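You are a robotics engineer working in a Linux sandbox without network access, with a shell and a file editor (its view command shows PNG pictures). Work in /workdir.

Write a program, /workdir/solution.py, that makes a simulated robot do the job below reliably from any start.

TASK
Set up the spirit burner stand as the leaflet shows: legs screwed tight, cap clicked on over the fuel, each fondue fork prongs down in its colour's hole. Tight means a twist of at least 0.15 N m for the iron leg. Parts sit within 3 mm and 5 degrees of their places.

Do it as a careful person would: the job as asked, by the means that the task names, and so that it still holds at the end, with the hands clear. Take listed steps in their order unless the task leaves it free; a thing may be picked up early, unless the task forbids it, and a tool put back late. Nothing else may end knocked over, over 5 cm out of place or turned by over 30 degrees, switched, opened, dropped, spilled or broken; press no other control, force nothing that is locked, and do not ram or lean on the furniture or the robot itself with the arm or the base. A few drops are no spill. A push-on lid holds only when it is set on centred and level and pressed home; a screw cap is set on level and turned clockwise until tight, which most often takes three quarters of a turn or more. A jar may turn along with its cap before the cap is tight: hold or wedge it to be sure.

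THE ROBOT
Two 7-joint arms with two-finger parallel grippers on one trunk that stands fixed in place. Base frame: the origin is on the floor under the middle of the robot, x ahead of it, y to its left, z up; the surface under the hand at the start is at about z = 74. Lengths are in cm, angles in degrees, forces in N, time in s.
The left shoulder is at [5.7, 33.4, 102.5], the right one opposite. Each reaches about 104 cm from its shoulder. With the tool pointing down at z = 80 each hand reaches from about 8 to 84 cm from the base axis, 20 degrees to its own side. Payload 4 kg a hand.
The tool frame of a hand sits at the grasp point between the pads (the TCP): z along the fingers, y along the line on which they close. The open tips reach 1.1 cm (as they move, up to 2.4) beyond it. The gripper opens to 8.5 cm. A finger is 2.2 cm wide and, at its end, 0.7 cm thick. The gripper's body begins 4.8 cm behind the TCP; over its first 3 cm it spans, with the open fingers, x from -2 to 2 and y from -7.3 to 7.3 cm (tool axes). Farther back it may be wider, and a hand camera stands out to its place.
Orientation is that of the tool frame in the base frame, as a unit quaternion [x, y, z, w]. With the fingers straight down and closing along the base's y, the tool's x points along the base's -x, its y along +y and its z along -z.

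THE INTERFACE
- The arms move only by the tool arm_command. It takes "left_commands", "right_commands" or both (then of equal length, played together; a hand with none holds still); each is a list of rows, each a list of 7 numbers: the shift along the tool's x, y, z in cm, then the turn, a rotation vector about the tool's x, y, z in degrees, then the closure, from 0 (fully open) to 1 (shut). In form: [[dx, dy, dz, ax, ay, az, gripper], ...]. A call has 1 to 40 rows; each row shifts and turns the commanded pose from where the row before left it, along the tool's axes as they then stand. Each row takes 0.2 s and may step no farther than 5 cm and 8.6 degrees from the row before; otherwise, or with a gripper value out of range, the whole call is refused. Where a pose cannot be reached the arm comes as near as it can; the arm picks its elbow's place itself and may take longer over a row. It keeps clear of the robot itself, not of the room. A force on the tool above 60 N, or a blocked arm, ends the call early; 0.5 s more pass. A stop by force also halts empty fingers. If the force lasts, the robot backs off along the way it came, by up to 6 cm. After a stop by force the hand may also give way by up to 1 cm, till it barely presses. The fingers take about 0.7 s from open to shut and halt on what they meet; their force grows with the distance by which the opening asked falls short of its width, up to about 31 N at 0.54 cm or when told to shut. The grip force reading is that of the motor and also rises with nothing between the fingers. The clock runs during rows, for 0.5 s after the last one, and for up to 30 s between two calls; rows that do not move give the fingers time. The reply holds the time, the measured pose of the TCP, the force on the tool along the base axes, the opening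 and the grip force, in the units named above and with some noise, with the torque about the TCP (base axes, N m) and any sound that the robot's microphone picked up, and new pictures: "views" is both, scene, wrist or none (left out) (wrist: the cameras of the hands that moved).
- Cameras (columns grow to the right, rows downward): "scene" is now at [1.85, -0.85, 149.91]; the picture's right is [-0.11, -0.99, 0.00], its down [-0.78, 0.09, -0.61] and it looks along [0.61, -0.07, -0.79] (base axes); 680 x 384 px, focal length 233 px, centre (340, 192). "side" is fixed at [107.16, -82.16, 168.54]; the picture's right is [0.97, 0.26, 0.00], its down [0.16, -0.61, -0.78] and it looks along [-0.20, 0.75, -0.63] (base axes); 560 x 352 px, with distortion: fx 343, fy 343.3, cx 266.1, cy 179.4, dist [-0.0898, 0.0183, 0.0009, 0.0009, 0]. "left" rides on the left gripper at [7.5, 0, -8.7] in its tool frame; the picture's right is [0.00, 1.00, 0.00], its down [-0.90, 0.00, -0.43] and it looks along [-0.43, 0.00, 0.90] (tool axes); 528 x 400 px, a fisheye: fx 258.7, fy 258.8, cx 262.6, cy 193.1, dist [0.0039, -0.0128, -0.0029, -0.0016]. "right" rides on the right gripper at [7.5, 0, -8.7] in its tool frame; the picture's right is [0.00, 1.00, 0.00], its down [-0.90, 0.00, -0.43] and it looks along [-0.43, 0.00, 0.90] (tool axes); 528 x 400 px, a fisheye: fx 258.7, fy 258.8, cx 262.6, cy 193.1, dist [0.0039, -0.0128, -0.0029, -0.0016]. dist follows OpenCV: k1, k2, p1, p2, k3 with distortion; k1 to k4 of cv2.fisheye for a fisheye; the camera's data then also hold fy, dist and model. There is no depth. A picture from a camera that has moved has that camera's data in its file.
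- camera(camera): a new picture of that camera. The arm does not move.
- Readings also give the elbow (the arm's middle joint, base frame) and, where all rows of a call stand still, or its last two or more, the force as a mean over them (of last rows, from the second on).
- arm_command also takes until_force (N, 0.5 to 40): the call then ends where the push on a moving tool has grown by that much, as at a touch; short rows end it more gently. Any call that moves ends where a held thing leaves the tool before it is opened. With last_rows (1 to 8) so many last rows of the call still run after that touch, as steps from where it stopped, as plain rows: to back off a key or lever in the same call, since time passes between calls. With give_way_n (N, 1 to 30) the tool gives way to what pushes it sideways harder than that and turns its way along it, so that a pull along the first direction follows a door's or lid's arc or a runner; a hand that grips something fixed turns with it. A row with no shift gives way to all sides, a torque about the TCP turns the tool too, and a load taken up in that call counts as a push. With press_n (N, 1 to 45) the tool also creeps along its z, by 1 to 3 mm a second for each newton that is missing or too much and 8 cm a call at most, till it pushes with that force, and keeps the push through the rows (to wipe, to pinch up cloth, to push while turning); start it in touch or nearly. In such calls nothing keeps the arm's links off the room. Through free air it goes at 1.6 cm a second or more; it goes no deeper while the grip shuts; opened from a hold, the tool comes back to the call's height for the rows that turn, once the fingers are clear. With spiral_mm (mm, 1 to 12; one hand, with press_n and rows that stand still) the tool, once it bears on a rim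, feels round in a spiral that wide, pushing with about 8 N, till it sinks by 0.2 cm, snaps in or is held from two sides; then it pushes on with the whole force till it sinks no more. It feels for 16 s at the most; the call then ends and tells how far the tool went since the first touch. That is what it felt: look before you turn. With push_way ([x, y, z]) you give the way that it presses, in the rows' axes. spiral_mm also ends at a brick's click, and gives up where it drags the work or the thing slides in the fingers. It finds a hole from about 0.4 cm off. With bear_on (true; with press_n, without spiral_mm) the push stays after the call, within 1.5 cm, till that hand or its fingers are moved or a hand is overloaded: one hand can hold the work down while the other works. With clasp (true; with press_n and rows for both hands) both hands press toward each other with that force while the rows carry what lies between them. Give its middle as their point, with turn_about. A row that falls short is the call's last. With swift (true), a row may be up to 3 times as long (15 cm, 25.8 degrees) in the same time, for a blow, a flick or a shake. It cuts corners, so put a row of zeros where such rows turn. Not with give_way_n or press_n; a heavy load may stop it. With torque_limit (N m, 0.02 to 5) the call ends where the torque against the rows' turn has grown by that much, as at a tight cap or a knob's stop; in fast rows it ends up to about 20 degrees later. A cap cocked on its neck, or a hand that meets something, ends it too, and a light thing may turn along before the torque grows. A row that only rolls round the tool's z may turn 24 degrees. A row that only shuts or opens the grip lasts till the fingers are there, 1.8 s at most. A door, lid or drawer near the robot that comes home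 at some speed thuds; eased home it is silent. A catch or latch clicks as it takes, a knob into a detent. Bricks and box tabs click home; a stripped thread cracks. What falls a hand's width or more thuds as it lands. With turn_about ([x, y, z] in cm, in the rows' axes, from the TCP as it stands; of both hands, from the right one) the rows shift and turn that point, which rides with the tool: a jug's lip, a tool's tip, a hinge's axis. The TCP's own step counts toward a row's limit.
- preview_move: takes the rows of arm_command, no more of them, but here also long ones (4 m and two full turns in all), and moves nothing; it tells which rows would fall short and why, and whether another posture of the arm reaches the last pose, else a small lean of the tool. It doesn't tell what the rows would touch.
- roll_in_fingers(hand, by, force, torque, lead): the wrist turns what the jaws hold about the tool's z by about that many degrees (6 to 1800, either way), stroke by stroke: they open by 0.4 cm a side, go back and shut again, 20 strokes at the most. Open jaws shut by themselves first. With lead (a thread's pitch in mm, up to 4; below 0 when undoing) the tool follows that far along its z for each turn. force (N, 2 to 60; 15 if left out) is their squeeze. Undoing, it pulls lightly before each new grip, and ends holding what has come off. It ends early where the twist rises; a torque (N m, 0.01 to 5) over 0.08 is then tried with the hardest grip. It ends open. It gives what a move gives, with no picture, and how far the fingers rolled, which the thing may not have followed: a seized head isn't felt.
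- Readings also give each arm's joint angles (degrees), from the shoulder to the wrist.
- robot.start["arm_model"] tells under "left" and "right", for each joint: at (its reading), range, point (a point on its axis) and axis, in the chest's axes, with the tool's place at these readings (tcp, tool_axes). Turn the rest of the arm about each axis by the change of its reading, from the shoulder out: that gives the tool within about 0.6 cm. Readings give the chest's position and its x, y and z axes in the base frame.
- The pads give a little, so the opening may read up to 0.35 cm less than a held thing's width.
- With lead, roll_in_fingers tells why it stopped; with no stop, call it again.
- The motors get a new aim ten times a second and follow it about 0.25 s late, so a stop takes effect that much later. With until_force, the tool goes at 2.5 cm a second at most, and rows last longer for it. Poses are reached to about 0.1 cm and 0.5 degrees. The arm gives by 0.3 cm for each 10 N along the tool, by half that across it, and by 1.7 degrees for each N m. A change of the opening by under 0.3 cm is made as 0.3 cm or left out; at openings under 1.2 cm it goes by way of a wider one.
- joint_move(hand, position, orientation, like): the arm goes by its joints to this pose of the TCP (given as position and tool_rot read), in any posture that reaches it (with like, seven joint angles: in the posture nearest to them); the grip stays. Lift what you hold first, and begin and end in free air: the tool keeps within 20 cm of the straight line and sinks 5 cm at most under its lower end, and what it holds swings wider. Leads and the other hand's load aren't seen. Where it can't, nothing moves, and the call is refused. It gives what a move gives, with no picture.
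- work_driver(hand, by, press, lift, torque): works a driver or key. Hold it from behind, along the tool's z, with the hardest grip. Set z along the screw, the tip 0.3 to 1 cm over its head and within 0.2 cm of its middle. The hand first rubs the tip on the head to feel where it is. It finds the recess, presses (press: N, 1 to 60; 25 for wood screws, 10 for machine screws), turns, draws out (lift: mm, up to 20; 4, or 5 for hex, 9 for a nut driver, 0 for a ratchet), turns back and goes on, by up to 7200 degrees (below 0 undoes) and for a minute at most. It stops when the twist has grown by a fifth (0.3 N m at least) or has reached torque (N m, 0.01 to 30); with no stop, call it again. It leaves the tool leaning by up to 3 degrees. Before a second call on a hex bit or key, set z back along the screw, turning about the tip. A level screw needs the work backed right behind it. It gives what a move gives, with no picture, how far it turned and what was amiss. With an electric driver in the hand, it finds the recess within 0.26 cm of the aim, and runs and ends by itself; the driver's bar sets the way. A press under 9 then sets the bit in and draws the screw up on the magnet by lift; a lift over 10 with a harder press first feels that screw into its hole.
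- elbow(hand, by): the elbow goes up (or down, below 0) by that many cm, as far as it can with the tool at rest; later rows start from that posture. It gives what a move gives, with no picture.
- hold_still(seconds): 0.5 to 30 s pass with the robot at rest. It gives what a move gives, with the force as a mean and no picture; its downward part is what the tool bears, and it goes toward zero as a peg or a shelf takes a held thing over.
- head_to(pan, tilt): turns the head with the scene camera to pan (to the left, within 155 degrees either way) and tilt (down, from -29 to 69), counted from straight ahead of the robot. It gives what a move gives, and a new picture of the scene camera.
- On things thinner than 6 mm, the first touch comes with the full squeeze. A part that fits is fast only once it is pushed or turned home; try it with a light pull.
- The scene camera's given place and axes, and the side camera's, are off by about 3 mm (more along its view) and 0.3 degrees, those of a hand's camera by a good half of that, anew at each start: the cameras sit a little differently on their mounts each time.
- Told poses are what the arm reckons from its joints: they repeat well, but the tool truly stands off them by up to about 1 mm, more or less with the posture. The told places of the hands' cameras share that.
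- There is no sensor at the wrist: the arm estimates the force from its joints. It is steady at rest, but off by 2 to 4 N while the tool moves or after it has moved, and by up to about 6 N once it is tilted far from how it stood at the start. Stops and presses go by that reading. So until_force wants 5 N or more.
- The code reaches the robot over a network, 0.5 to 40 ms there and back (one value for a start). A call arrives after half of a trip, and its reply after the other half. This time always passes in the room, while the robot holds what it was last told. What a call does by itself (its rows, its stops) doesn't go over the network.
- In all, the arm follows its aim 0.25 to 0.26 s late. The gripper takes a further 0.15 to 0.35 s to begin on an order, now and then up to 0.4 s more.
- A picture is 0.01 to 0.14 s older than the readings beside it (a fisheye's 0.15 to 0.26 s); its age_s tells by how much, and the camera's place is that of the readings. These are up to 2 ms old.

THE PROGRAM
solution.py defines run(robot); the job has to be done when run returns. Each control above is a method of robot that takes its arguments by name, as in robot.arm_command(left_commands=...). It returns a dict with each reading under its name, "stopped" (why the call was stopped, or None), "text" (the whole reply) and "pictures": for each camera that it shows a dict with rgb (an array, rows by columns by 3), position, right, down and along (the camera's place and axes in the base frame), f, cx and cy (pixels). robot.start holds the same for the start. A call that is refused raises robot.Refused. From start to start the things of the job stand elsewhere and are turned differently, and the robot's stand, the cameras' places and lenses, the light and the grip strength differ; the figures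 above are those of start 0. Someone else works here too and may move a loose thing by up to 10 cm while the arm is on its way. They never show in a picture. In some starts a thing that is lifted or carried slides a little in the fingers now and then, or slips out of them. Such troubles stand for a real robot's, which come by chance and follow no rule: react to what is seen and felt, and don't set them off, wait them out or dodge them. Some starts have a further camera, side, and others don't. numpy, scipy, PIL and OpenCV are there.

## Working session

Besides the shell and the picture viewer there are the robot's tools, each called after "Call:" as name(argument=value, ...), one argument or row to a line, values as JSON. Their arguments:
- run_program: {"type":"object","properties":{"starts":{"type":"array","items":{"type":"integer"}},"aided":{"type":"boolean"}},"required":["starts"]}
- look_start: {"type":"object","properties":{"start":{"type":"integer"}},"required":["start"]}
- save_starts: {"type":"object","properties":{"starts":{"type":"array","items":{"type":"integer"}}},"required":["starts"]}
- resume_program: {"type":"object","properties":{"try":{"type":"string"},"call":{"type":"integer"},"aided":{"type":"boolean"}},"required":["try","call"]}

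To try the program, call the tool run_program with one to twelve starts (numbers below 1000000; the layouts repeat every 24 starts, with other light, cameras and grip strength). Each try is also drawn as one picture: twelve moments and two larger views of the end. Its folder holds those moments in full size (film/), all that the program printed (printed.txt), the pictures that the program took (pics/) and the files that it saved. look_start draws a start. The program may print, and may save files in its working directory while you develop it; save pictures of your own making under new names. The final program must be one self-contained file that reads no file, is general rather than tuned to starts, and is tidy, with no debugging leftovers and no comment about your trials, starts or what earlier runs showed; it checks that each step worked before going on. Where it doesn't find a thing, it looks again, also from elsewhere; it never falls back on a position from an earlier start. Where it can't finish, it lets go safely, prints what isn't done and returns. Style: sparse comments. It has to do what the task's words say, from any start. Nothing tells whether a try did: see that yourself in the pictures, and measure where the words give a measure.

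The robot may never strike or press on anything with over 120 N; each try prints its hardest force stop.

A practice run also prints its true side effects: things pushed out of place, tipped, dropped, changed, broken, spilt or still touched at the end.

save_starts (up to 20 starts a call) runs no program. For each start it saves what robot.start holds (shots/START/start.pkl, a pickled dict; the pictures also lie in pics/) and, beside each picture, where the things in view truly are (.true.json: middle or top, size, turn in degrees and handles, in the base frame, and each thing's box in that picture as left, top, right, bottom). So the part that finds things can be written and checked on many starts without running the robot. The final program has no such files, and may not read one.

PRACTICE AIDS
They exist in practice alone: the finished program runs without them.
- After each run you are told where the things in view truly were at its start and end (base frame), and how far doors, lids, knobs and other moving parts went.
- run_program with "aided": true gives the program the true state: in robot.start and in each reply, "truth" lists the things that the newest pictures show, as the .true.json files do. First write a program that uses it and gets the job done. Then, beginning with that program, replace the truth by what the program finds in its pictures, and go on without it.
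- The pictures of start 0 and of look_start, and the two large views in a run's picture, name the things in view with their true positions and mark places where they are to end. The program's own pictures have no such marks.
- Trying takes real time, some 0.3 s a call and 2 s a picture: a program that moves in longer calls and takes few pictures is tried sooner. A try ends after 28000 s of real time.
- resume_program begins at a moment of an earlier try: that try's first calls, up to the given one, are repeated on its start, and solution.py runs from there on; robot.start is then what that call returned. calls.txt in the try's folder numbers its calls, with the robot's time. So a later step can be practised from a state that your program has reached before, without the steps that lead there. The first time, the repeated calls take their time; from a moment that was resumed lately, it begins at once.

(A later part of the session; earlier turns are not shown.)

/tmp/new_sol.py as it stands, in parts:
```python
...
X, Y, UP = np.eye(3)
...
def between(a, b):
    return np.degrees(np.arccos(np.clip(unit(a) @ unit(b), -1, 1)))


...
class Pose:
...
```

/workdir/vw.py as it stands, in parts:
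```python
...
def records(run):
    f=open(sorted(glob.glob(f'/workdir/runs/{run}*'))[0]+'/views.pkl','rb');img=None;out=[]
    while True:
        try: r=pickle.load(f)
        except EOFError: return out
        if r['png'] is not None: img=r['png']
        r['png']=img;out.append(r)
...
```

```bash
cd /workdir && cat src/e_parts.py | sed -n 1,400p
```

```text
BLUISH, REDDISH, ORANGE = vec(-1, 0, 1), vec(1, -1.25, 0), vec(1, -0.5, -1)
TINTS = {"red": vec(0.6, -1, 0), "yellow": vec(0.3, 0.4, -1), "green": vec(-1, 1, 0), "blue": vec(-1, 0, 1)}


def lying(p, yaw):
    return Pose(p, turn(UP, yaw) @ turn(Y, 90))


def pinch(point, yaw, tilt, width, floor):
    """The tool pose whose fingers close over the point and reach down to the floor height."""
    lean = np.sin(np.radians(tilt))
    tips = at_height(point, floor + 1.1 * abs(lean)) + 0.9 * lean * heading(yaw)
    return Pose(tips, tool_axes(yaw, tilt)).back(finger_tip(width))


def lying_grasps(point, yaw, width, depth, fine):
    """Grasps across a part whose top points to yaw; the fine ones lean so that it can be stood up."""
    return [(pinch(point, yaw + 180 * side, tilt * (2 * side - 1), width, point[2] - depth), abs(tilt - 40 * fine) / 30)
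            for tilt in ((45, 35, 25) if fine else range(-45, 46, 15)) for side in (0, 1)]


class Hold:
    """Grips, in a part's frame, on a place of this width; the fingers open to gape around it."""

    def __init__(self, pose, width, gape, grasps):
        self.width, self.gape = width, gape
        self.grips = [pose.inverse() @ tool for tool, _ in grasps]
        self.costs = np.array([cost for _, cost in grasps])


class Thing:
    """Something on the table. Its origin is the middle of its foot; symmetry is a turn that leaves it the same."""
    solids, looks, symmetry = (), (), 360
    pivot, slant, slack = vec(0, 0, 0), 8, vec(0.8, 0.8, 0, 0, 0, 6)

    def __init__(self, name):
        self.name, self.pose, self.home = name, None, None
        self.sure, self.upset = False, False
        self.hints, self.refuted, self.spoilt = [], [], []
        self.skin = np.concatenate([solid.skin() for solid in self.solids])
        self.middle = (self.skin.min(0) + self.skin.max(0)) / 2
        self.radius = norm(self.skin - self.middle).max()

    @property
    def centre(self):
        return self.pose @ self.middle

    def look_for(self, pose):
        return min(self.looks, key=lambda look: abs(look.stance.z[2] - pose.z[2]))

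    def alike(self, a, b):
        """Whether two roughly found poses agree."""
        look = self.look_for(a)
        pivot, level = look.stance.inverse() @ look.pivot, look.stance.R[0]
        turned = wrap(bearing(a.R @ level) - bearing(b.R @ level), look.period)
        return norm(a @ pivot - b @ pivot) < 3 and abs(turned) < 20 and abs(a.z[2] - b.z[2]) < 0.5

    def is_at(self, pose):
        return self.pose is not None and self.alike(pose, self.pose)

    def turned_right(self, pose, view):
        return pose

    def nearest(self, pose):
        """The same place, unrolled if it lies, else turned as near to the known pose as the symmetry allows."""
        if abs(pose.z[2]) < 0.7:
            return Pose(pose.p, turn(UP, bearing(pose.z)) @ turn(Y, between(pose.z, UP)))
        if self.pose.z[2] * np.sign(pose.z[2]) < 0.7:
            return pose
        return pose @ flat([0, 0, 0], self.symmetry * round((pose.inverse() @ self.pose).yaw / self.symmetry))

    def holds(self, pose, fine):
        """A fine hold is one that serves to fit the part, any other only to move it."""
        pose = self.levelled(pose)
        return [Hold(pose, self.width, self.gape, self.grasps(pose, fine))]

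    def levelled(self, pose):
        return pose.about(pose @ self.pivot, align(pose.z, pose.z * (UP if abs(pose.z[2]) > 0.7 else [1, 1, 0])))


class Board(Thing):
    """Its origin lies under the burner's seat, its x points to the fork block."""
    plate = Solid([-9.93, -9.45, 0], [17.45, 9.45, 2], bevel=0.15)
    block = Solid([12.5, -8.2, 2], [16.5, 8.2, 7])
    seat = drum(3.05, 2, 2.7)
    studs = 6.4 * heading(vec(90, 210, 330)) + 2 * UP
    solids = (plate, block, seat, *(drum(0.235, 2, 2.8, stud[:2]) for stud in studs))
    holes = {colour: vec(14.5, 4 * i - 6, 7.05) for i, colour in enumerate(TINTS)}
    width, gape, play, pivot = 6.1, 8.4, 2.0, vec(5, 0, 2)
    discs = [patch(colour, around(0.8, 7, 6, hole[:2])) for colour, hole in holes.items()]
    border = [patch("cork", lattice([-9.1, -5, 0, 5], [-8.6, 8.6], [2])),
              patch("wood", np.r_[lattice([-9, -4, 1, 6], [-11.8, 11.8], [1]), lattice([-12.3], [-8, 0, 8], [1])])]
    looks = [Look([patch("cork", np.r_[around(4.5, 2), around(8.3, 2, 20)])], discs[2:] + border, turn=5, step=1.0),
             Look(discs[:1], discs[1:] + 3 * border[:1] + border[1:], pivot=holes["red"], turn=6)]

    def outline(self, eye):
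        low = [self.plate.outline(eye, DARK, 1.0), self.seat.outline(eye, (DARK, BLUISH)),
               wall(circle(2.58, 2.7, (DARK, BLUISH), count=48, inward=True), 0.7, eye),
               *(stud.outline(eye, (BRIGHT, BLUISH)) for stud in self.solids[3:])]
        discs = [circle(1.35, 7.05, TINTS[colour], hole[:2], 24) for colour, hole in self.holes.items()]
        holes = [circle(0.47, 7.05, DARK, hole[:2], 12) for hole in self.holes.values()]
        return np.concatenate([unhidden(np.concatenate(low), eye, [self.block]), *discs, *holes])

    def grasps(self, pose, fine):
        """On the seat, which is so low that leaning fingers must bite with their lower corners."""
        found = []
        for yaw, tilt in itertools.product(range(0, 360, 15), (0, 12, -12, 24, -24, 36, -36)):
            point = pose.p + (0.7 * np.sign(tilt) - tilt / 90) * heading(yaw)
            found.append((pinch(point, yaw, tilt, self.width, pose.p[2] + 2.1), abs(tilt) / 30))
        return found


class Leaflet(Thing):
    """Its origin is the middle of the sheet's lower edge, its x points to the reader."""
    lean = turn(Y, -30)
    sheet, foot = Solid([-0.2, -21, 0], [0.15, 21, 30.5], R=lean), Solid([-19.3, -21, 0], [0, 21, 0.3])
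    solids = (sheet, foot, Solid([-19.3, -21, 0], [-7, 21, 12]))
    pivot, slack = vec(-5, 0, 0), vec(2, 2, 0.5, 0.5, 0.5, 6)
    across, high, deep = np.linspace(-18, 18, 7), np.linspace(3, 27, 6), np.linspace(-17, -4, 5)
    front = [rim(lattice([0], across, [0]), lean @ UP), rim(lattice([0], across, [30.5]) @ lean.T, lean @ -UP),
             rim(lattice([0], [21], high) @ lean.T, -Y), rim(lattice([0], [-21], high) @ lean.T, Y),
             patch("grey", lattice([0], across, [2, 5, 10]) @ lean.T)]
    left, right = lattice(deep, [21], [0]), lattice(deep, [-21], [0])
    rear = [rim(lattice([-19.3], across, [0]), X), rim(left, -Y), rim(right, Y), rim(left, -Y, 14), rim(right, Y, 14),
            patch("card", [-19, 0, 0], -X),
            *(patch("ground", lattice(np.linspace(-18, 6, 7), [side], [0])) for side in (-24, 24))]
    looks = [Look([], front, turn=8, step=2.0), Look([], rear, turn=8, step=2.0)]

    def outline(self, eye):
        return np.r_[self.sheet.outline(eye, (BRIGHT, BLUISH), 1.5),
                     unhidden(self.foot.outline(eye, (DARK, BLUISH), 1), eye, [self.sheet])]


class Rest(Thing):
    solids = (Solid([-8.5, -8.5, 0], [8.5, 8.5, 1.55]),)
    looks = [Look([patch("pine", np.r_[around(3, 0.6, 8), around(6, 0.6)])],
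                  [patch("pine", lattice([-7, -3.5, 0, 3.5, 7], [-8, -4.2, 0, 4.2, 8], [0.6])),
                   patch("wood", np.r_[lattice([-10, 10], [-8, -4.2, 0, 4.2, 8], [0.3]),
                                       lattice([-8, -4, 0, 4, 8], [-10, 10], [0.3])])], period=90, step=1.0)]


class Part(Thing):
    """A thing to be fitted. Steady and sliding say how far it may shift and turn between the fingers."""
    symmetry, play, tolerance = 0.1, 1.6, 0.4
    steady, sliding = vec(0.015, 0.05, 0.1, 0.2, 0.15, 0.2), vec(0.15, 0.1, 0.8, 0.5, 8, 0.5)

    def laid(self, spot):
        """The poses in which it may be put down at a spot on the table."""
        return self.stood(spot)

    def stood(self, spot):
        return [flat(spot, yaw) for yaw in range(0, 360, 30)]

    def dropped(self):
        self.sure = False

    def trued(self, pose, view, pads):
        return pose

    def places(self, goal):
        return [goal @ flat([0, 0, 0], yaw) for yaw in range(0, 360, max(15, self.symmetry))]


class Round(Part):
    """A drum. If it falls over, it is righted by quarter turns."""
    grip_floor, slant = 0.3, 30

    @property
    def height(self):
        return 2 * self.middle[2]

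    @property
    def looks(self):
        """Upright and, once it has been dropped, as a blob on its side or on its head."""
        looks = [self.upright]
        for stance in (lying([0, 0, TABLE + self.width / 2], 0), Pose([0, 0, TABLE + self.height], DOWN)) * self.upset:
            inside, outside = (stance.inverse() @ (stance @ self.middle + around(radius, 0)) for radius in (0.9, 4.4))
            looks.append(Look([patch(self.paint, inside), patch("ground", outside)], stance=stance, pivot=self.middle))
        return looks

    def outline(self, eye):
        """The drum, with what shows on the face that is toward the eye."""
        body, z = self.solids[0], np.clip(eye[2], 0, self.height)
        rim = circle(body.half[0], z, self.tones, count=54)
        face = [rim[facing(rim, eye) > 0], *self.marks(eye)] if abs(eye[2] - z) > 0.15 * norm(eye) else []
        return np.concatenate([body.outline(eye, self.tones), *face])

    def fills(self, pose, painted):
        """Whether it is upright or its paint shows within its outline."""
        pixels = painted.view.project(pose @ (0.3 * self.middle + 0.7 * self.skin))
        seen = painted.view.sees(pixels)
        return pose.z[2] > 0.7 or painted.shown(self.paint, pixels) @ seen > 0.4 * seen.sum()

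    def propped(self, point):
        """Slanting poses in which it touches the table under a point."""
        turns = [turn(UP, yaw) @ turn(Y, tilt)
                 for tilt in (20, 35, 50, 65, 115, 130, 145, 160) for yaw in range(0, 360, 20)]
        return [Pose(at_height(point - R @ self.middle, TABLE - (self.skin @ R[2]).min()), R) for R in turns]

    def dropped(self):
        self.sure, self.upset, self.pose = False, True, flat(at_height(self.centre, TABLE))
        self.hints = [self.pose]

    def laid(self, spot):
        if self.pose.z[2] > 0.7:
            return self.stood(spot)
        rolls = range(0, 360, 30) if self.pose.z[2] < -0.7 else [0]
        return [lying(spot + self.width / 2 * UP, yaw) @ flat([0, 0, 0], roll)
                for yaw in range(0, 360, 30) for roll in rolls]

    def holds(self, pose, fine):
        """On its side it can also be moved by its faces."""
        if fine or abs(pose.z[2]) > 0.7:
            return super().holds(pose, fine)
        pose = self.levelled(pose)
        middle, yaw = pose @ self.middle, bearing(pose.z)
        grasps = [(pinch(middle, yaw + side, tilt, self.height, middle[2] - 1.2), 1 + abs(tilt) / 30)
                  for tilt in range(-45, 46, 15) for side in (90, -90)]
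        return [*super().holds(pose, fine), Hold(pose, self.height, self.height + 2.2, grasps)]

    def grasps(self, pose, fine):
        if pose.z[2] < -0.7:
            return [(pinch(pose.p, pose.yaw + yaw, tilt, self.width, pose.p[2] - self.height + 0.3), 0)
                    for yaw in range(0, 360, 30) for tilt in (45, -45)]
        if pose.z[2] < 0.7:
            return lying_grasps(pose @ (1.7 * UP), bearing(pose.z), self.width, 1.4, fine)
        tilts = (0, 12, -12) if fine else (0, 12, -12, 24, -24, 36, -36, 45, -45)
        floor = pose.p[2] + (self.grip_floor if fine else 0.3)
        return [(pinch(pose.p, yaw, tilt, self.width, floor), abs(tilt) / (8 if fine else 30))
                for yaw in range(0, 360, 15) for tilt in tilts]


class Cup(Round):
    solids, paint, tones = (drum(2.5, 0, 2.35),), "copper", (REDDISH, BRIGHT, DARK)
    width, gape, grip_floor, pivot = 4.9, 7.2, 0.95, 2 * UP
    upright = Look([patch("copper", np.r_[around(2, 2.4), around(1, 2.4, 6)]), patch("ground", around(4.3, 1.2, 16))])

    def marks(self, eye):
        return [circle(2.16, 2.35, self.tones, count=48)] if eye[2] > 0 else []

    def fills(self, pose, painted):
        """The empty seat has much the same outline."""
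        copper = painted.agreement(self.upright.keys[:1], pose.p[None], pose.R[None])[0]
        return copper > 0.22 if pose.z[2] > 0.7 else super().fills(pose, painted)


class Tin(Round):
    solids, paint, tones = (drum(2.05, 0, 2.8),), "steel", (BLUISH, BRIGHT, DARK)
    width, gape, grip_floor, pivot = 4.1, 6.4, 1.5, 2.8 * UP
    upright = Look([patch("gel", np.r_[around(1.4, 2.8), around(0.6, 2.8, 4)]), patch("ground", around(4, 2, 16))])
    gel = circle(1.85, 2.8, BLUISH, count=84)

    def marks(self, eye):
        return [self.gel] if eye[2] > 0 else []

    def outline(self, eye):
        """Its wall mirrors the table, so the gel alone serves where it shows well."""
        return self.gel if eye[2] - self.height > 0.6 * norm(eye[:2]) else super().outline(eye)


class Cap(Round):
    solids, paint, tones = (drum(2.85, 0, 2.2),), "steel", (BLUISH, BRIGHT, DARK)
    width, gape, pivot = 5.7, 7.8, 2.2 * UP
    upright = Look([patch("grey", around(2.3, 2.2, 16)), patch("hole", around(0.25, 2.2, 3)),
                    patch("ground", around(4.4, 1.4, 16))])

    def marks(self, eye):
        if eye[2] < 0:
            return [circle(2.55, 0, self.tones, count=48)]
        return [wall(circle(0.755, 2.2, self.tones, count=24, inward=True), 0.27, eye)]


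class Ring(Part):
    solids = (drum(7.8, 0, 0.82), drum(5.6, 0.82, 1.5))
    width, gape, symmetry = 4.05, 6.2, 120
    steady, sliding = vec(0.05, 0.1, 0.1, 1.5, 0.5, 0.5), vec(0.3, 0.15, 0.5, 6, 6, 3)
    holes = Board.studs - 1.18 * UP
    looks = [Look([patch("iron", np.r_[around(7.2, 1, 24), around(4.5, 1, 16)]), patch("ground", around(2.3, 0.5)),
                   patch("ground", around(9, 0.5, 24))], step=1.0)]

    def outline(self, eye):
        found = [self.solids[0].outline(eye, (DARK, BLUISH), 0.5),
                 wall(circle(3.75, 0.82, (DARK, BLUISH), count=48, inward=True), 0.82, eye)]
        for hole in self.holes:
            rim, slope = circle(0.42, 0.82, (DARK, BLUISH), hole[:2], 20, True), (eye - hole) / (eye - hole)[2]
            found.append(wall(rim, 0.82, eye)[np.abs(rim[:, 6:8] @ slope[:2]) >= slope[:2] @ slope[:2]])
        return np.concatenate(found)

    def turned_right(self, pose, view):
        """The pose turned so that its holes lie where they show."""
        pixels = [view.project(pose @ around(radius, 0.6, 360)) for radius in (6.4, 5.75, 7.1)]
        hole, inner, outer = (view.sample(view.rgb, ring) for ring in pixels)
        odd = np.minimum(norm(hole - inner), norm(hole - outer)) * np.all([view.sees(ring) for ring in pixels], 0)
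        odd = np.sqrt(ndimage.gaussian_filter1d(odd, 2, mode="wrap")).reshape(3, 120).sum(0)
        return pose @ flat([0, 0, 0], wrap(np.argmax(odd) - 90, 120))

    def grasps(self, pose, fine):
        """Across the flat, with one of the holes under the camera."""
        found, tilts = [], (0, 12, -12, 24, -24)
        for hole, side, off, tilt in itertools.product((90, 210, 330), (1, -1), (60, 45, 75, 30), tilts):
            way = pose.yaw + hole + side * off
            tool = pinch(pose.p + 5.78 * heading(way), way + 90 * side, tilt, self.width, pose.p[2] + 0.12)
            found.append((tool, abs(tilt) / (8 if fine else 30) + abs(off - 60) / 40))
        return found


class Pot(Part):
    """Its x points along the handle."""
    solids = (drum(6.42, 0, 6.2), Solid([6, -1.2, 3.7], [13.4, 1.2, 6.8]))
    width, gape, symmetry, pivot = 0.55, 3.4, 360, 6 * UP
    steady, sliding = vec(0.05, 0.1, 0.1, 2, 0.5, 1), vec(0.3, 0.15, 0.6, 6, 8, 4)
    looks = [Look([patch("orange", around(6.17, 6.2, 24)), patch("cream", np.r_[around(5, 6.2), around(2.5, 6.2, 6)]),
                   patch("orange", around(6.3, 4, 24), around(1, -0.25, 24))],
                  [patch("orange", lattice([9, 10, 11, 12, 12.8], [-0.6, 0.6], [5.4]))], turn=8, step=0.8)]
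    sweep = np.array([around(radius, 3.86 + radius / 8, 360) for radius in (7.5, 8.5, 9.5, 10.5)])

    def outline(self, eye):
        root, end = vec(7.5, 0, 4.83), vec(12.8, 0, 5.5)
        aside = unit(np.cross(end - root, eye - root))
        handle = np.concatenate([segment(root + 0.98 * out, end + 1.19 * out, out, ORANGE, 0.3)
                                 for out in (aside, -aside)])
        rim = circle(6.4, 6.18, ORANGE, count=90)
        return np.r_[circle(5.92, 6.18, vec(-0.6, 0.5, 0.5), count=90), unhidden(handle, eye, self.solids[:1]),
                     rim[(facing(rim, eye) < -0.05) & (rim[:, 0] < 6)]]

    def handle_in(self, pose, painted):
        """The turn, from the pose's, at which the handle's paint shows, or None; a small turn is favoured."""
        pixels = painted.view.project(pose @ self.sweep)
        orange = painted.shown("orange", pixels) * painted.view.sees(pixels)
        orange = ndimage.grey_closing(orange, (1, 11), mode="wrap").mean(0)
        inside = ndimage.uniform_filter1d(orange, 11, mode="wrap")
        plain = inside - np.maximum(np.roll(inside, 16), np.roll(inside, -16))
        plain[np.arange(-8, 9)] += 0.17
        near = np.argmax(plain) + np.arange(-10, 11)
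        return wrap(np.average(near, weights=orange[near % 360])) if plain.max() > 0.42 else None

    def has_handle(self, pose, painted, on_trust):
        """Whether the handle shows in its place; on trust it may be out of sight."""
        yaw, view = self.handle_in(pose, painted), painted.view
        if yaw is None:
            return on_trust and not view.sees(view.project(pose @ self.sweep[:, [-4, 4]])).all()
        return abs(yaw) < 8

    def grasps(self, pose, fine):
        """On the rim, best with the handle in the camera's sight."""
        found = []
        for way, side, tilt in itertools.product(range(60, 301, 15), (1, -1), (0, 12, -12, 24, -24)):
            tool = pinch(pose @ (6.15 * heading(way)), pose.yaw + way + 90 * side, tilt, self.width, pose.p[2] + 3.8)
            found.append((tool, abs(tilt) / (10 if fine else 30) + (0 if 50 < side * wrap(way) < 125 else 1.5)))
        return found


class Leg(Part):
    solids = (drum(1.24, 0, 1.2), drum(0.56, 1.2, 5), drum(1.25, 5, 6.85), drum(0.7, 6.85, 8.5), drum(0.3, 8.5, 9.4))
    shape = Lathe((1.24, 0), (1.24, 0.95), (0.555, 1.57), (0.555, 4.98), (1.05, 4.98), (1.24, 5.2), (1.24, 6.6),
                  (1.0, 6.85), (0.555, 6.85), (0.7, 8.48), (0.31, 8.48), (0.31, 9.18), (0.1, 9.4))
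    width, gape, collar, pivot, slant = 2.48, 4.8, 5.95, 4.7 * UP, 30
    looks = [Look([patch("brass", around(0.6, collar, 4))],
                  [patch("iron", lattice([0], [-0.7, 0, 0.7], [0.6])), patch("iron", lattice([0], [0], [2, 3, 4.1, 8])),
                   patch("ground", np.r_[lattice([0], [-2, 2], [2.6, 3.8, 9]), lattice([0], [0], [-1.8, 10.8])])],
                  lying([0, 0, TABLE + 1.25], 0), (0, 0, collar)),
             Look([patch("brass", around(1, 6.4, 8)), patch("iron", around(0.8, 0.8, 6)),
                   patch("iron", lattice([0], [0], [2, 3, 4, 8, 8.7])), patch("ground", around(3.2, 0, 12))])]
    glint = Look([patch("brass", np.r_[around(1, 0), around(0.5, 0, 6)])], stance=flat([0, 0, TABLE + 4]), step=0.4)

    def outline(self, eye):
        edges, behind = self.shape.outline(eye, DARK)
        brass, on_brass = (np.abs(z - 5.92) < 0.95 for z in (edges[:, 2], behind))
        edges[brass, 9:] = np.tile([0.2, 0, -1], 3)
        return edges[(behind < 0) | on_brass & ~brass]

    def spun(self, pose):
        return pose.about(pose @ (self.collar * UP), turn(UP, 180))

    def laid(self, spot):
        return [lying(spot + 1.25 * UP - 5 * heading(yaw), yaw) @ flat([0, 0, 0], roll)
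                for yaw in range(0, 360, 30) for roll in (0, 24, -24)]

    def holds(self, pose, fine):
        """A lying leg can also be taken by its stem, with the hand leaning across it."""
        if fine or pose.z[2] > 0.7:
            return super().holds(pose, fine)
        pose = self.levelled(pose)
        stem, grasps = pose @ (3.3 * UP), []
        for roll, tilt, side in itertools.product((0, 14, -14, 21, -21, 27, -27, 31, -31), (0, 18, -18), (0, 180)):
            R = turn(pose.z, roll) @ tool_axes(bearing(pose.z) + side, tilt)
            beyond = (1.1 - np.abs(R[2, :2]) @ [1.1, 1.8]) / -R[2, 2]
            if beyond > -0.05:
                grasps.append((Pose(stem, R).back(finger_tip(1.1) - beyond), 1 + (roll / 15) ** 2 + abs(tilt) / 9))
        return [*super().holds(pose, fine), Hold(pose, 1.1, 2.1, grasps)]

    def grasps(self, pose, fine):
        collar = pose @ (self.collar * UP)
        if pose.z[2] > 0.7:
            return [(Pose(collar, tool_axes(yaw, tilt)).back(1.4), abs(tilt) / 30)
                    for yaw in range(0, 360, 15) for tilt in ((0,) if fine else (0, 15, -15, 30, -30, 45, -45))]
        return lying_grasps(collar, bearing(pose.z), self.width, 1.1, fine)
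```

```bash
cd /workdir && sed -n 400,560p src/e_parts.py; cat vw.py; ls runs/053_start186 | head -20
```

```text
class Fork(Part):
    """Its origin is between the points of the prongs, its z runs to the handle."""
    handle = Solid([-0.55, -0.55, 13], [0.55, 0.55, 22], bevel=0.1)
    solids = (handle, Solid([-0.2, -0.4, 0], [0.2, 0.4, 13]))
    width, gape, play, tolerance = 1.1, 3.0, 1.1, 2.5
    pivot, sliding = 17.5 * UP, vec(0.06, 0.1, 0.8, 0.5, 0.5, 0.5)

    def __init__(self, colour):
        super().__init__(colour + " fork")
        self.colour = colour
        beside = np.r_[lattice([0], [-1.5, 1.5], [14, 17.5, 21]), lattice([0], [0], [23.2])]
        self.looks = [Look([patch(colour, [0, 0, 17.5])],
                           [patch(colour, lattice([0], [0], np.linspace(13.4, 21.6, 9))), patch("ground", beside)],
                           lying([0, 0, TABLE + 0.55], 0), self.pivot, 180, 6, 0.5)]

    def outline(self, eye):
        shaft = unhidden(wire(2.8 * UP, 12.6 * UP, 0.42, eye), eye, [self.handle])
        handle = self.handle.outline(eye, TINTS[self.colour], 0.25)
        ends = handle[np.abs(handle[:, 5]) < 0.5]
        return np.r_[handle, ends, ends, shaft]

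    def spun(self, pose, degrees=180):
        return pose.about(pose @ self.pivot, turn(pose.R[:, 0], degrees))

    def shaft(self, pose, view):
        """How plainly a shaft shows at about its place."""
        trials = [self.spun(pose, off) for off in range(-6, 7)]
        return max(np.median(edge_profiles(view, wire(3 * UP, 12 * UP, 0.42, trial.inverse() @ view.pose.p),
                                           trial, 2)[3], 0).max() for trial in trials)

    def turned_right(self, pose, view):
        """The lying pose or its reverse: as the fork is known to point or, if it is not, as its shaft shows."""
        known = self.sure and not self.stands
        return max((pose, self.spun(pose)),
                   key=lambda trial: trial.z @ self.pose.z if known else self.shaft(trial, view))

    def in_view(self, pose, view):
        return view.sees(view.project(pose @ [[0, 0, -0.3], [0, 0, 2.3]])).all()

    def is_reversed(self, pose, view):
        return self.in_view(pose, view) and self.prongs(pose, view)[1] + 3 * self.shaft(pose, view) < 0.5

    def prongs(self, pose, view):
        """The point, in the fork's frame, between the points of the prongs as they show, and how plainly they do."""
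        ys, zs = np.arange(-30, 31) * 0.025, np.arange(-120, 220) * 0.05
        pixels = view.project(pose @ lattice([0], ys, zs)).reshape(len(ys), len(zs), 2)
        strip = ndimage.gaussian_filter(view.sample(view.rgb, pixels), (1, 1.5, 0))

        def contrast(odd, colour):
            return np.tanh(10 * np.maximum(odd, 0) / (colour.mean(2) + 25)) * view.sees(pixels)[24:37]

        def line(at):
            left, middle, right = (strip[24 + at + k:37 + at + k] for k in (-9, 0, 9))
            return contrast(np.minimum(norm(middle - left), norm(middle - right)) - norm(left - right) / 3, middle)

        def mean(shown, first, last):
            return np.mean([np.roll(shown, -k, 1) for k in range(first, last)], 0)

        pair, gap = (np.sqrt(line(-12) * line(12)) + line(-12) + line(12)) / 3, strip[24:37]
        ends = mean(pair, -2, 10) - mean(pair, -14, -2) + mean(pair, 34, 46) - mean(pair, 49, 61)
        crotch = contrast(norm(mean(gap, 43, 46) - mean(gap, 47, 50)) / 4, gap)
        score = mean(pair, -2, 46) + 0.3 * ends + 0.2 * crotch
        likely = score - 0.8 * np.tanh((zs / 1.5) ** 2)
        near = np.exp(30 * (likely - likely.max()))
        i, j = ndimage.center_of_mass(near * (near > 0.1))
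        return vec(0, ys[24] + 0.025 * i, zs[0] + 0.05 * j), score[round(i), round(j)]

    def trued(self, pose, view, pads):
        """The pose swung about the pads so that the prongs lie where they show."""
        seen, plain = self.prongs(pose, view)
        if plain < 0.6 or not self.in_view(pose, view):
            return pose
        eye, arm = view.pose.p, pose.p - pads.p
        ray = unit(pose @ seen - eye)
        nearest = eye + ray * (ray @ (pads.p - eye)) - pads.p
        return pose.about(pads.p, align(arm, nearest + ray * np.sqrt(max(arm @ arm - nearest @ nearest, 0))))

    @property
    def stands(self):
        return self.pose.z[2] > 0.7

    @property
    def slant(self):
        return 35 if self.stands else 8

    def laid(self, spot):
        return [lying(spot + 0.55 * UP - 13 * heading(yaw), yaw) for yaw in range(0, 360, 30)]

    def stood(self, spot):
        return []

    def grasps(self, pose, fine):
        """A fine one leans toward the prongs, so that they stay in the camera's sight."""
        point, yaw = pose @ (15.8 * UP), bearing(pose.z)
        if fine:
            floor = max(point[2] - 1.1, TABLE + 0.1)
            return [(pinch(point, yaw, -tilt, self.width, floor), abs(tilt - 45) / 15) for tilt in (50, 45, 40)]
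        return [(pinch(point, yaw + side, tilt, self.width, point[2] - 0.42), abs(tilt) / 30)
                for tilt in range(-45, 46, 15) for side in (0, 180)]


class World:
    def __init__(self):
        self.board, self.leaflet, self.rest = Board("board"), Leaflet("leaflet"), Rest("fork rest")
        self.cup, self.tin, self.cap = Cup("burner cup"), Tin("fuel tin"), Cap("burner cap")
        self.legs = [Leg(f"leg {number}") for number in (1, 2, 3)]
        self.ring, self.pot = Ring("pot ring"), Pot("caquelon")
        self.forks = [Fork(colour) for colour in Board.holes]
        self.parts = [self.cup, self.tin, self.cap, *self.legs, self.ring, self.pot, *self.forks]
        self.things = [self.board, self.leaflet, self.rest, *self.parts]
        self.low, self.high = vec(14, -90), vec(112, 90)
        self.cluttered = []

    def known(self, skip=()):
        return [thing for thing in self.things if thing.pose is not None and thing not in skip]

    def put(self, thing, pose):
        """Sets a thing's pose; the fitted parts go along with the board."""
        thing.pose = pose
        if thing.home is not None:
            thing.home = self.board.pose.inverse() @ pose
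        for part in self.parts:
            if thing is self.board and part.home is not None:
                part.pose = pose @ part.home

    def on_table(self, points, margin):
        """Whether each set of points lies that far within the table's edges."""
        return ((points[..., :2] > self.low + margin) & (points[..., :2] < self.high - margin)).all((-1, -2))

    def room(self, points, radii, skip=(), most=4.0):
        """The gap between each set of spheres and the things, up to most."""
        shape = points.shape[:-1]
        points, radii = points.reshape(-1, 3), np.broadcast_to(radii, shape).ravel()
        gap = np.full(len(points), most)
        low = np.flatnonzero(points[:, 2] - radii < TABLE + 28 + most)
        points, radii = points[low], radii[low]
        if self.leaflet.pose is None and self.leaflet not in skip:
            # Until it is found, the leaflet may stand anywhere.
            gap[low] = np.minimum(most, points[:, 2] - radii - TABLE - self.leaflet.skin[:, 2].max())
        for thing in self.known(skip):
            near = np.flatnonzero(((points - thing.centre) ** 2).sum(1) < (thing.radius + radii + most) ** 2)
            for solid in set(thing.solids) - set(skip) if len(near) else ():
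                gap[low[near]] = np.minimum(gap[low[near]], solid.distance(thing.pose, points[near]) - radii[near])
        return gap.reshape(shape).min(-1)

    def in_sight(self, points, eye, skip=()):
        seen = np.ones(len(points), bool)
        for thing in self.known([self.rest, *skip]):
            for solid in thing.solids:
                seen &= ~solid.crossing(thing.pose, points, eye)[0]
        return seen
from lib import *
def records(run):
    f=open(sorted(glob.glob(f'/workdir/runs/{run}*'))[0]+'/views.pkl','rb');img=None;out=[]
    while True:
        try: r=pickle.load(f)
        except EOFError: return out
        if r['png'] is not None: img=r['png']
        r['png']=img;out.append(r)
def view_of(r,mask=True):
    v=View.__new__(View);v.rgb=cv2.imdecode(r['png'],1).astype(np.float32);v.pose=Pose(*r['cam']);v.tool=Pose(*r['tool']);v.focal,v.centre,v.lens=r['lens'];v.free=cv2.imdecode(r['free'],0);return v
def world_of(r):
    w=World()
    for t in w.things:
        if t.name in r['world']: t.pose=Pose(*r['world'][t.name]);t.sure=True
    return w,[t for t in w.things if t.name==r['name']][0]
def draw(v,pose,edges,found,label,px=480,full=False,gain=1.3):
    E=pose@edges[:,:3];found=np.zeros(len(E),bool) if found is None or len(found)!=len(E) else found
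    P=v.project(E) if len(E) else np.array([[264,200.]]);c=(P.min(0)+P.max(0))/2;r=int(np.ptp(P,axis=0).max()/2*1.15+14)
    if full or r>170: c,r=(264,264),264
    S=max(1,round(px/2/r));im=show(v,[],S,gain)
    cs,_=cv2.findContours(cv2.resize(v.free,None,fx=S,fy=S,interpolation=cv2.INTER_NEAREST),cv2.RETR_LIST,cv2.CHAIN_APPROX_NONE);cv2.drawContours(im,cs,-1,(255,120,0),1)
    for u,k in zip(P,found): x,y=np.round((u+.5)*S-1).astype(int);cv2.rectangle(im,(x,y),(x+1,y+1),(0,255,0) if k else (0,0,255),-1)
    im=np.pad(im,((300*S,)*2,(300*S,)*2,(0,0)));x,y=((np.array(c)-r+300)*S).astype(int);im=cv2.resize(im[y:y+2*r*S,x:x+2*r*S],(px,px),interpolation=cv2.INTER_AREA)
    cv2.putText(im,label,(4,16),0,.5,(0,255,255),1);return im
if __name__=='__main__':
    R=records(sys.argv[1]);ims=[]
    for a in sys.argv[2:]:
        full=a.endswith('f');n,_,name=a.rstrip('f').partition(':')
        rs=[r for r in R if r['n']==int(n) and name in r['name']]
        r=rs[-1] if name else rs[0]
        ims.append(draw(view_of(r),Pose(*r['pose']),r['edges'],r['found'],f"{r['n']} {r['name']} {r['score']:.2f}",480 if len(sys.argv)>5 else 640,full))
    mont(ims,'v/a.png',min(4,len(ims)))
calls.txt
film
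film.png
log.txt
pics
printed.txt
solution.py
views.pkl
```

```bash
cd /workdir && cat runs/053_start186/printed.txt | cut -c1-200 | head -40; grep -n "ring" runs/053_start186/log.txt | head -60 | cut -c1-200
```

```text
155 s: the fuel tin is not where it was
1208 s: the pot ring does not go into its place
1378 s: the pot ring does not go into its place
1538 s: the pot ring does not go into its place
1697 s: the pot ring does not go into its place
1862 s: the pot ring does not go into its place
2007 s: the pot ring does not go into its place
2062 s: the pot ring slipped out of the fingers
end 2600 s, cpu 84 s, calls 1452
3:[20s c20] survey unsure: [('board', [53.0, -1.0]), ('burner cup', [74.0, -45.0]), ('fuel tin', [88.0, -35.0]), ('burner cap', [63.0, -43.0]), ('leg 1', [76.0, 17.0]), ('leg 2', [76.0, -3.0]), ('leg 
15:[85s c64]   locate pot ring True 1.00/202 at [57.34 39.62 74.  ] by [ 0.23 -0.17 -0.  ] 1.6deg
187:[1064s c517] grasp pot ring left cost 2.9 tilt 0 to [56.17 -5.39 84.5 ]
188:[1076s c522]   locate pot ring True 0.92/179 at [57.32 39.61 74.  ] by [-0.02 -0.01 -0.  ] 0.0deg
189:[1080s c525]   locate pot ring True 0.97/154 at [57.29 39.63 74.  ] by [-0.03  0.02 -0.  ] 0.1deg
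190:[1083s c528]   locate pot ring True 0.91/138 at [57.26 39.61 74.  ] by [-0.03 -0.02  0.  ] 1.4deg
192:[1091s c536]     fit pot ring hand 0.89/123 [ 0.04 -0.09 -0.23] 1.0deg
193:[1098s c540]     fit pot ring hand 0.48/122 [ 0.05 -0.04  0.05] 0.7deg
194:[1098s c540]     fit pot ring hand 0.77/124 [-0.06 -0.01 -0.44] 1.8deg
196:[1101s c543]     fit pot ring hand 0.75/124 [-0.01  0.    0.01] 0.1deg
197:[1101s c543]     fit pot ring hand 0.76/123 [-0.01  0.01  0.01] 0.3deg
199:[1107s c549]   LOWERED pot ring 1.00 off [-0.02 -0.04] F [-0.6  0.6 -4.3]
201:[1126s c553]     fit pot ring hand 0.69/124 [-0.    0.02  0.02] 0.3deg
202:[1126s c553]     fit pot ring hand 0.71/125 [0.   0.03 0.01] 0.6deg
203:[1126s c553]     fit pot ring hand 0.67/123 [-0.03  0.04  0.81] 0.4deg
204:[1126s c553]     fit pot ring hand 0.73/125 [-0.06  0.05  1.61] 0.6deg
205:[1126s c553]     fit pot ring hand 0.20/152 [ 0.24 -0.16 -0.45] 2.7deg
206:[1126s c553]     fit pot ring hand 0.71/127 [ 0.04  0.01 -0.78] 1.1deg
207:[1126s c553]     fit pot ring hand 0.70/127 [ 0.08 -0.01 -1.58] 2.1deg
209:[1129s c556]     fit pot ring hand 0.74/124 [0. 0. 0.] 0.0deg
210:[1129s c556]     fit pot ring hand 0.74/123 [ 0.  0. -0.] 0.3deg
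212:[1135s c562]   LOWERED pot ring 0.99 off [ 0.05 -0.04] F [-0.5  0.8 -4. ]
214:[1154s c566]     fit pot ring hand 0.72/124 [-0.    0.01  0.01] 0.2deg
215:[1154s c566]     fit pot ring hand 0.73/127 [0.01 0.   0.  ] 0.6deg
217:[1157s c569]     fit pot ring hand 0.75/124 [ 0. -0. -0.] 0.1deg
218:[1157s c569]     fit pot ring hand 0.75/123 [ 0. -0. -0.] 0.1deg
220:[1163s c575]   LOWERED pot ring 0.98 off [ 0.04 -0.07] F [ 0.6  0.6 -3.3]
222:[1182s c579]     fit pot ring hand 0.75/122 [-0.01  0.    0.01] 0.3deg
223:[1182s c579]     fit pot ring hand 0.72/126 [ 0. -0.  0.] 1.0deg
225:[1185s c582]     fit pot ring hand 0.73/122 [ 0.01  0.   -0.  ] 0.1deg
226:[1185s c582]     fit pot ring hand 0.73/122 [ 0.01 -0.   -0.  ] 0.2deg
228:[1190s c588]   LOWERED pot ring 1.00 off [ 0.01 -0.05] F [ 0.1  0.9 -3.2]
230:[1208s c590] !! 1208 s: the pot ring does not go into its place
231:[1212s c593]     fit pot ring hand 0.78/122 [0.   0.   0.01] 0.0deg
232:[1212s c593]     fit pot ring hand 0.75/126 [0.   0.   0.01] 0.1deg
233:[1220s c597]     fit pot ring hand 0.85/122 [ 0.01 -0.01 -0.01] 0.1deg
234:[1227s c603]   LOWERED pot ring 0.06 off [ 0.11 -0.06] F [-0.3  0.8 -3.5]
235:[1231s c607]   locate pot ring True 0.89/174 at [64.1  18.07 74.  ] by [ 0.1   0.07 -0.  ] 1.5deg
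238:[1242s c612] grasp pot ring left cost 2.5 tilt 0 to [56.17 -5.36 84.5 ]
239:[1250s c617]   locate pot ring True 0.81/182 at [64.15 18.03 74.  ] by [ 0.05 -0.05 -0.  ] 4.1deg
240:[1253s c620]   locate pot ring True 0.91/152 at [64.17 18.02 74.  ] by [ 0.01 -0.01  0.  ] 0.0deg
241:[1256s c623]   locate pot ring True 0.85/136 at [64.19 18.   74.  ] by [ 0.03 -0.02  0.  ] 1.5deg
243:[1264s c631]     fit pot ring hand 0.75/119 [-0.11  0.13 -0.05] 0.5deg
244:[1264s c631]     fit pot ring hand 0.74/121 [-0.1   0.13 -0.06] 1.4deg
245:[1269s c635]     fit pot ring hand 0.73/121 [-0.01 -0.01  0.  ] 0.1deg
246:[1269s c635]     fit pot ring hand 0.72/120 [-0.   -0.01 -0.  ] 0.2deg
248:[1272s c638]     fit pot ring hand 0.72/121 [ 0. -0. -0.] 0.1deg
249:[1272s c638]     fit pot ring hand 0.75/118 [ 0.01  0.   -0.  ] 0.8deg
251:[1278s c644]   LOWERED pot ring 0.99 off [-0.03  0.08] F [ 1.1  1.6 -2.4]
253:[1296s c648]     fit pot ring hand 0.75/121 [ 0.  0. -0.] 0.0deg
254:[1296s c648]     fit pot ring hand 0.73/119 [ 0.02  0.   -0.01] 1.3deg
256:[1299s c651]     fit pot ring hand 0.71/121 [-0. -0. -0.] 0.1deg
257:[1299s c651]     fit pot ring hand 0.73/117 [ 0.01  0.   -0.  ] 1.7deg
259:[1305s c657]   LOWERED pot ring 0.98 off [-0.03  0.02] F [ 1.   1.1 -2.9]
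261:[1324s c661]     fit pot ring hand 0.70/121 [ 0.  0. -0.] 0.0deg
262:[1324s c661]     fit pot ring hand 0.73/118 [ 0.01  0.   -0.  ] 1.2deg
264:[1326s c664]     fit pot ring hand 0.69/121 [-0.  0.  0.] 0.0deg
265:[1326s c664]     fit pot ring hand 0.75/121 [-0.01  0.01  0.  ] 1.1deg
266:[1326s c664]     fit pot ring hand 0.72/119 [-0.01  0.    0.8 ] 1.2deg
267:[1326s c664]     fit pot ring hand 0.69/121 [-0.01  0.01  1.6 ] 0.5deg
```

```bash
cd /workdir && python vw.py "053_start186" 64 522 525 528 536 540 543 617 && python - <<'E'
from vw import *
R=records('053_start186')
for r in R:
    if 'ring' in r['name'] and r['n'] in (64,522,525,528,536,540,543,607,617,623,631):
        t=[x for x in (r.get('truth') or []) if 'ring' in x.get('name','')]
        p=Pose(*r['pose'])
        print(r['n'],round(r['score'],2),np.round(p.p,2),round(p.yaw%120,1),round(between(p.z,UP),1), [(x.get('middle'),x.get('turn')) for x in t][:1] if t else r.keys() if r['n']==64 else '')
E
```

```text
64 1.0 [57.34 39.62 74.  ] 27.4 0.0 [(None, None)]
522 0.92 [57.32 39.61 74.  ] 27.4 0.0 [(None, None)]
525 0.97 [57.29 39.63 74.  ] 27.5 0.0 [(None, None)]
528 0.91 [57.26 39.61 74.  ] 26.2 0.0 [(None, None)]
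536 0.89 [57.24 39.55 77.64] 26.0 1.4 [(None, None)]
540 0.48 [56.12 -5.41 88.75] 7.5 0.3 [(None, None)]
540 0.77 [56.02 -5.38 88.25] 7.0 2.6 [(None, None)]
543 0.75 [56.11 -5.38 86.37] 7.6 0.4 [(None, None)]
543 0.76 [56.1  -5.38 86.37] 7.3 0.4 [(None, None)]
607 0.89 [64.1  18.07 74.  ] 118.5 0.0 [(None, None)]
617 0.81 [64.15 18.03 74.  ] 114.4 0.0 [(None, None)]
623 0.85 [64.19 18.   74.  ] 115.9 0.0 [(None, None)]
631 0.75 [64.06 18.16 77.93] 116.2 0.4 [(None, None)]
631 0.74 [64.07 18.16 77.93] 117.2 0.6 [(None, None)]
```

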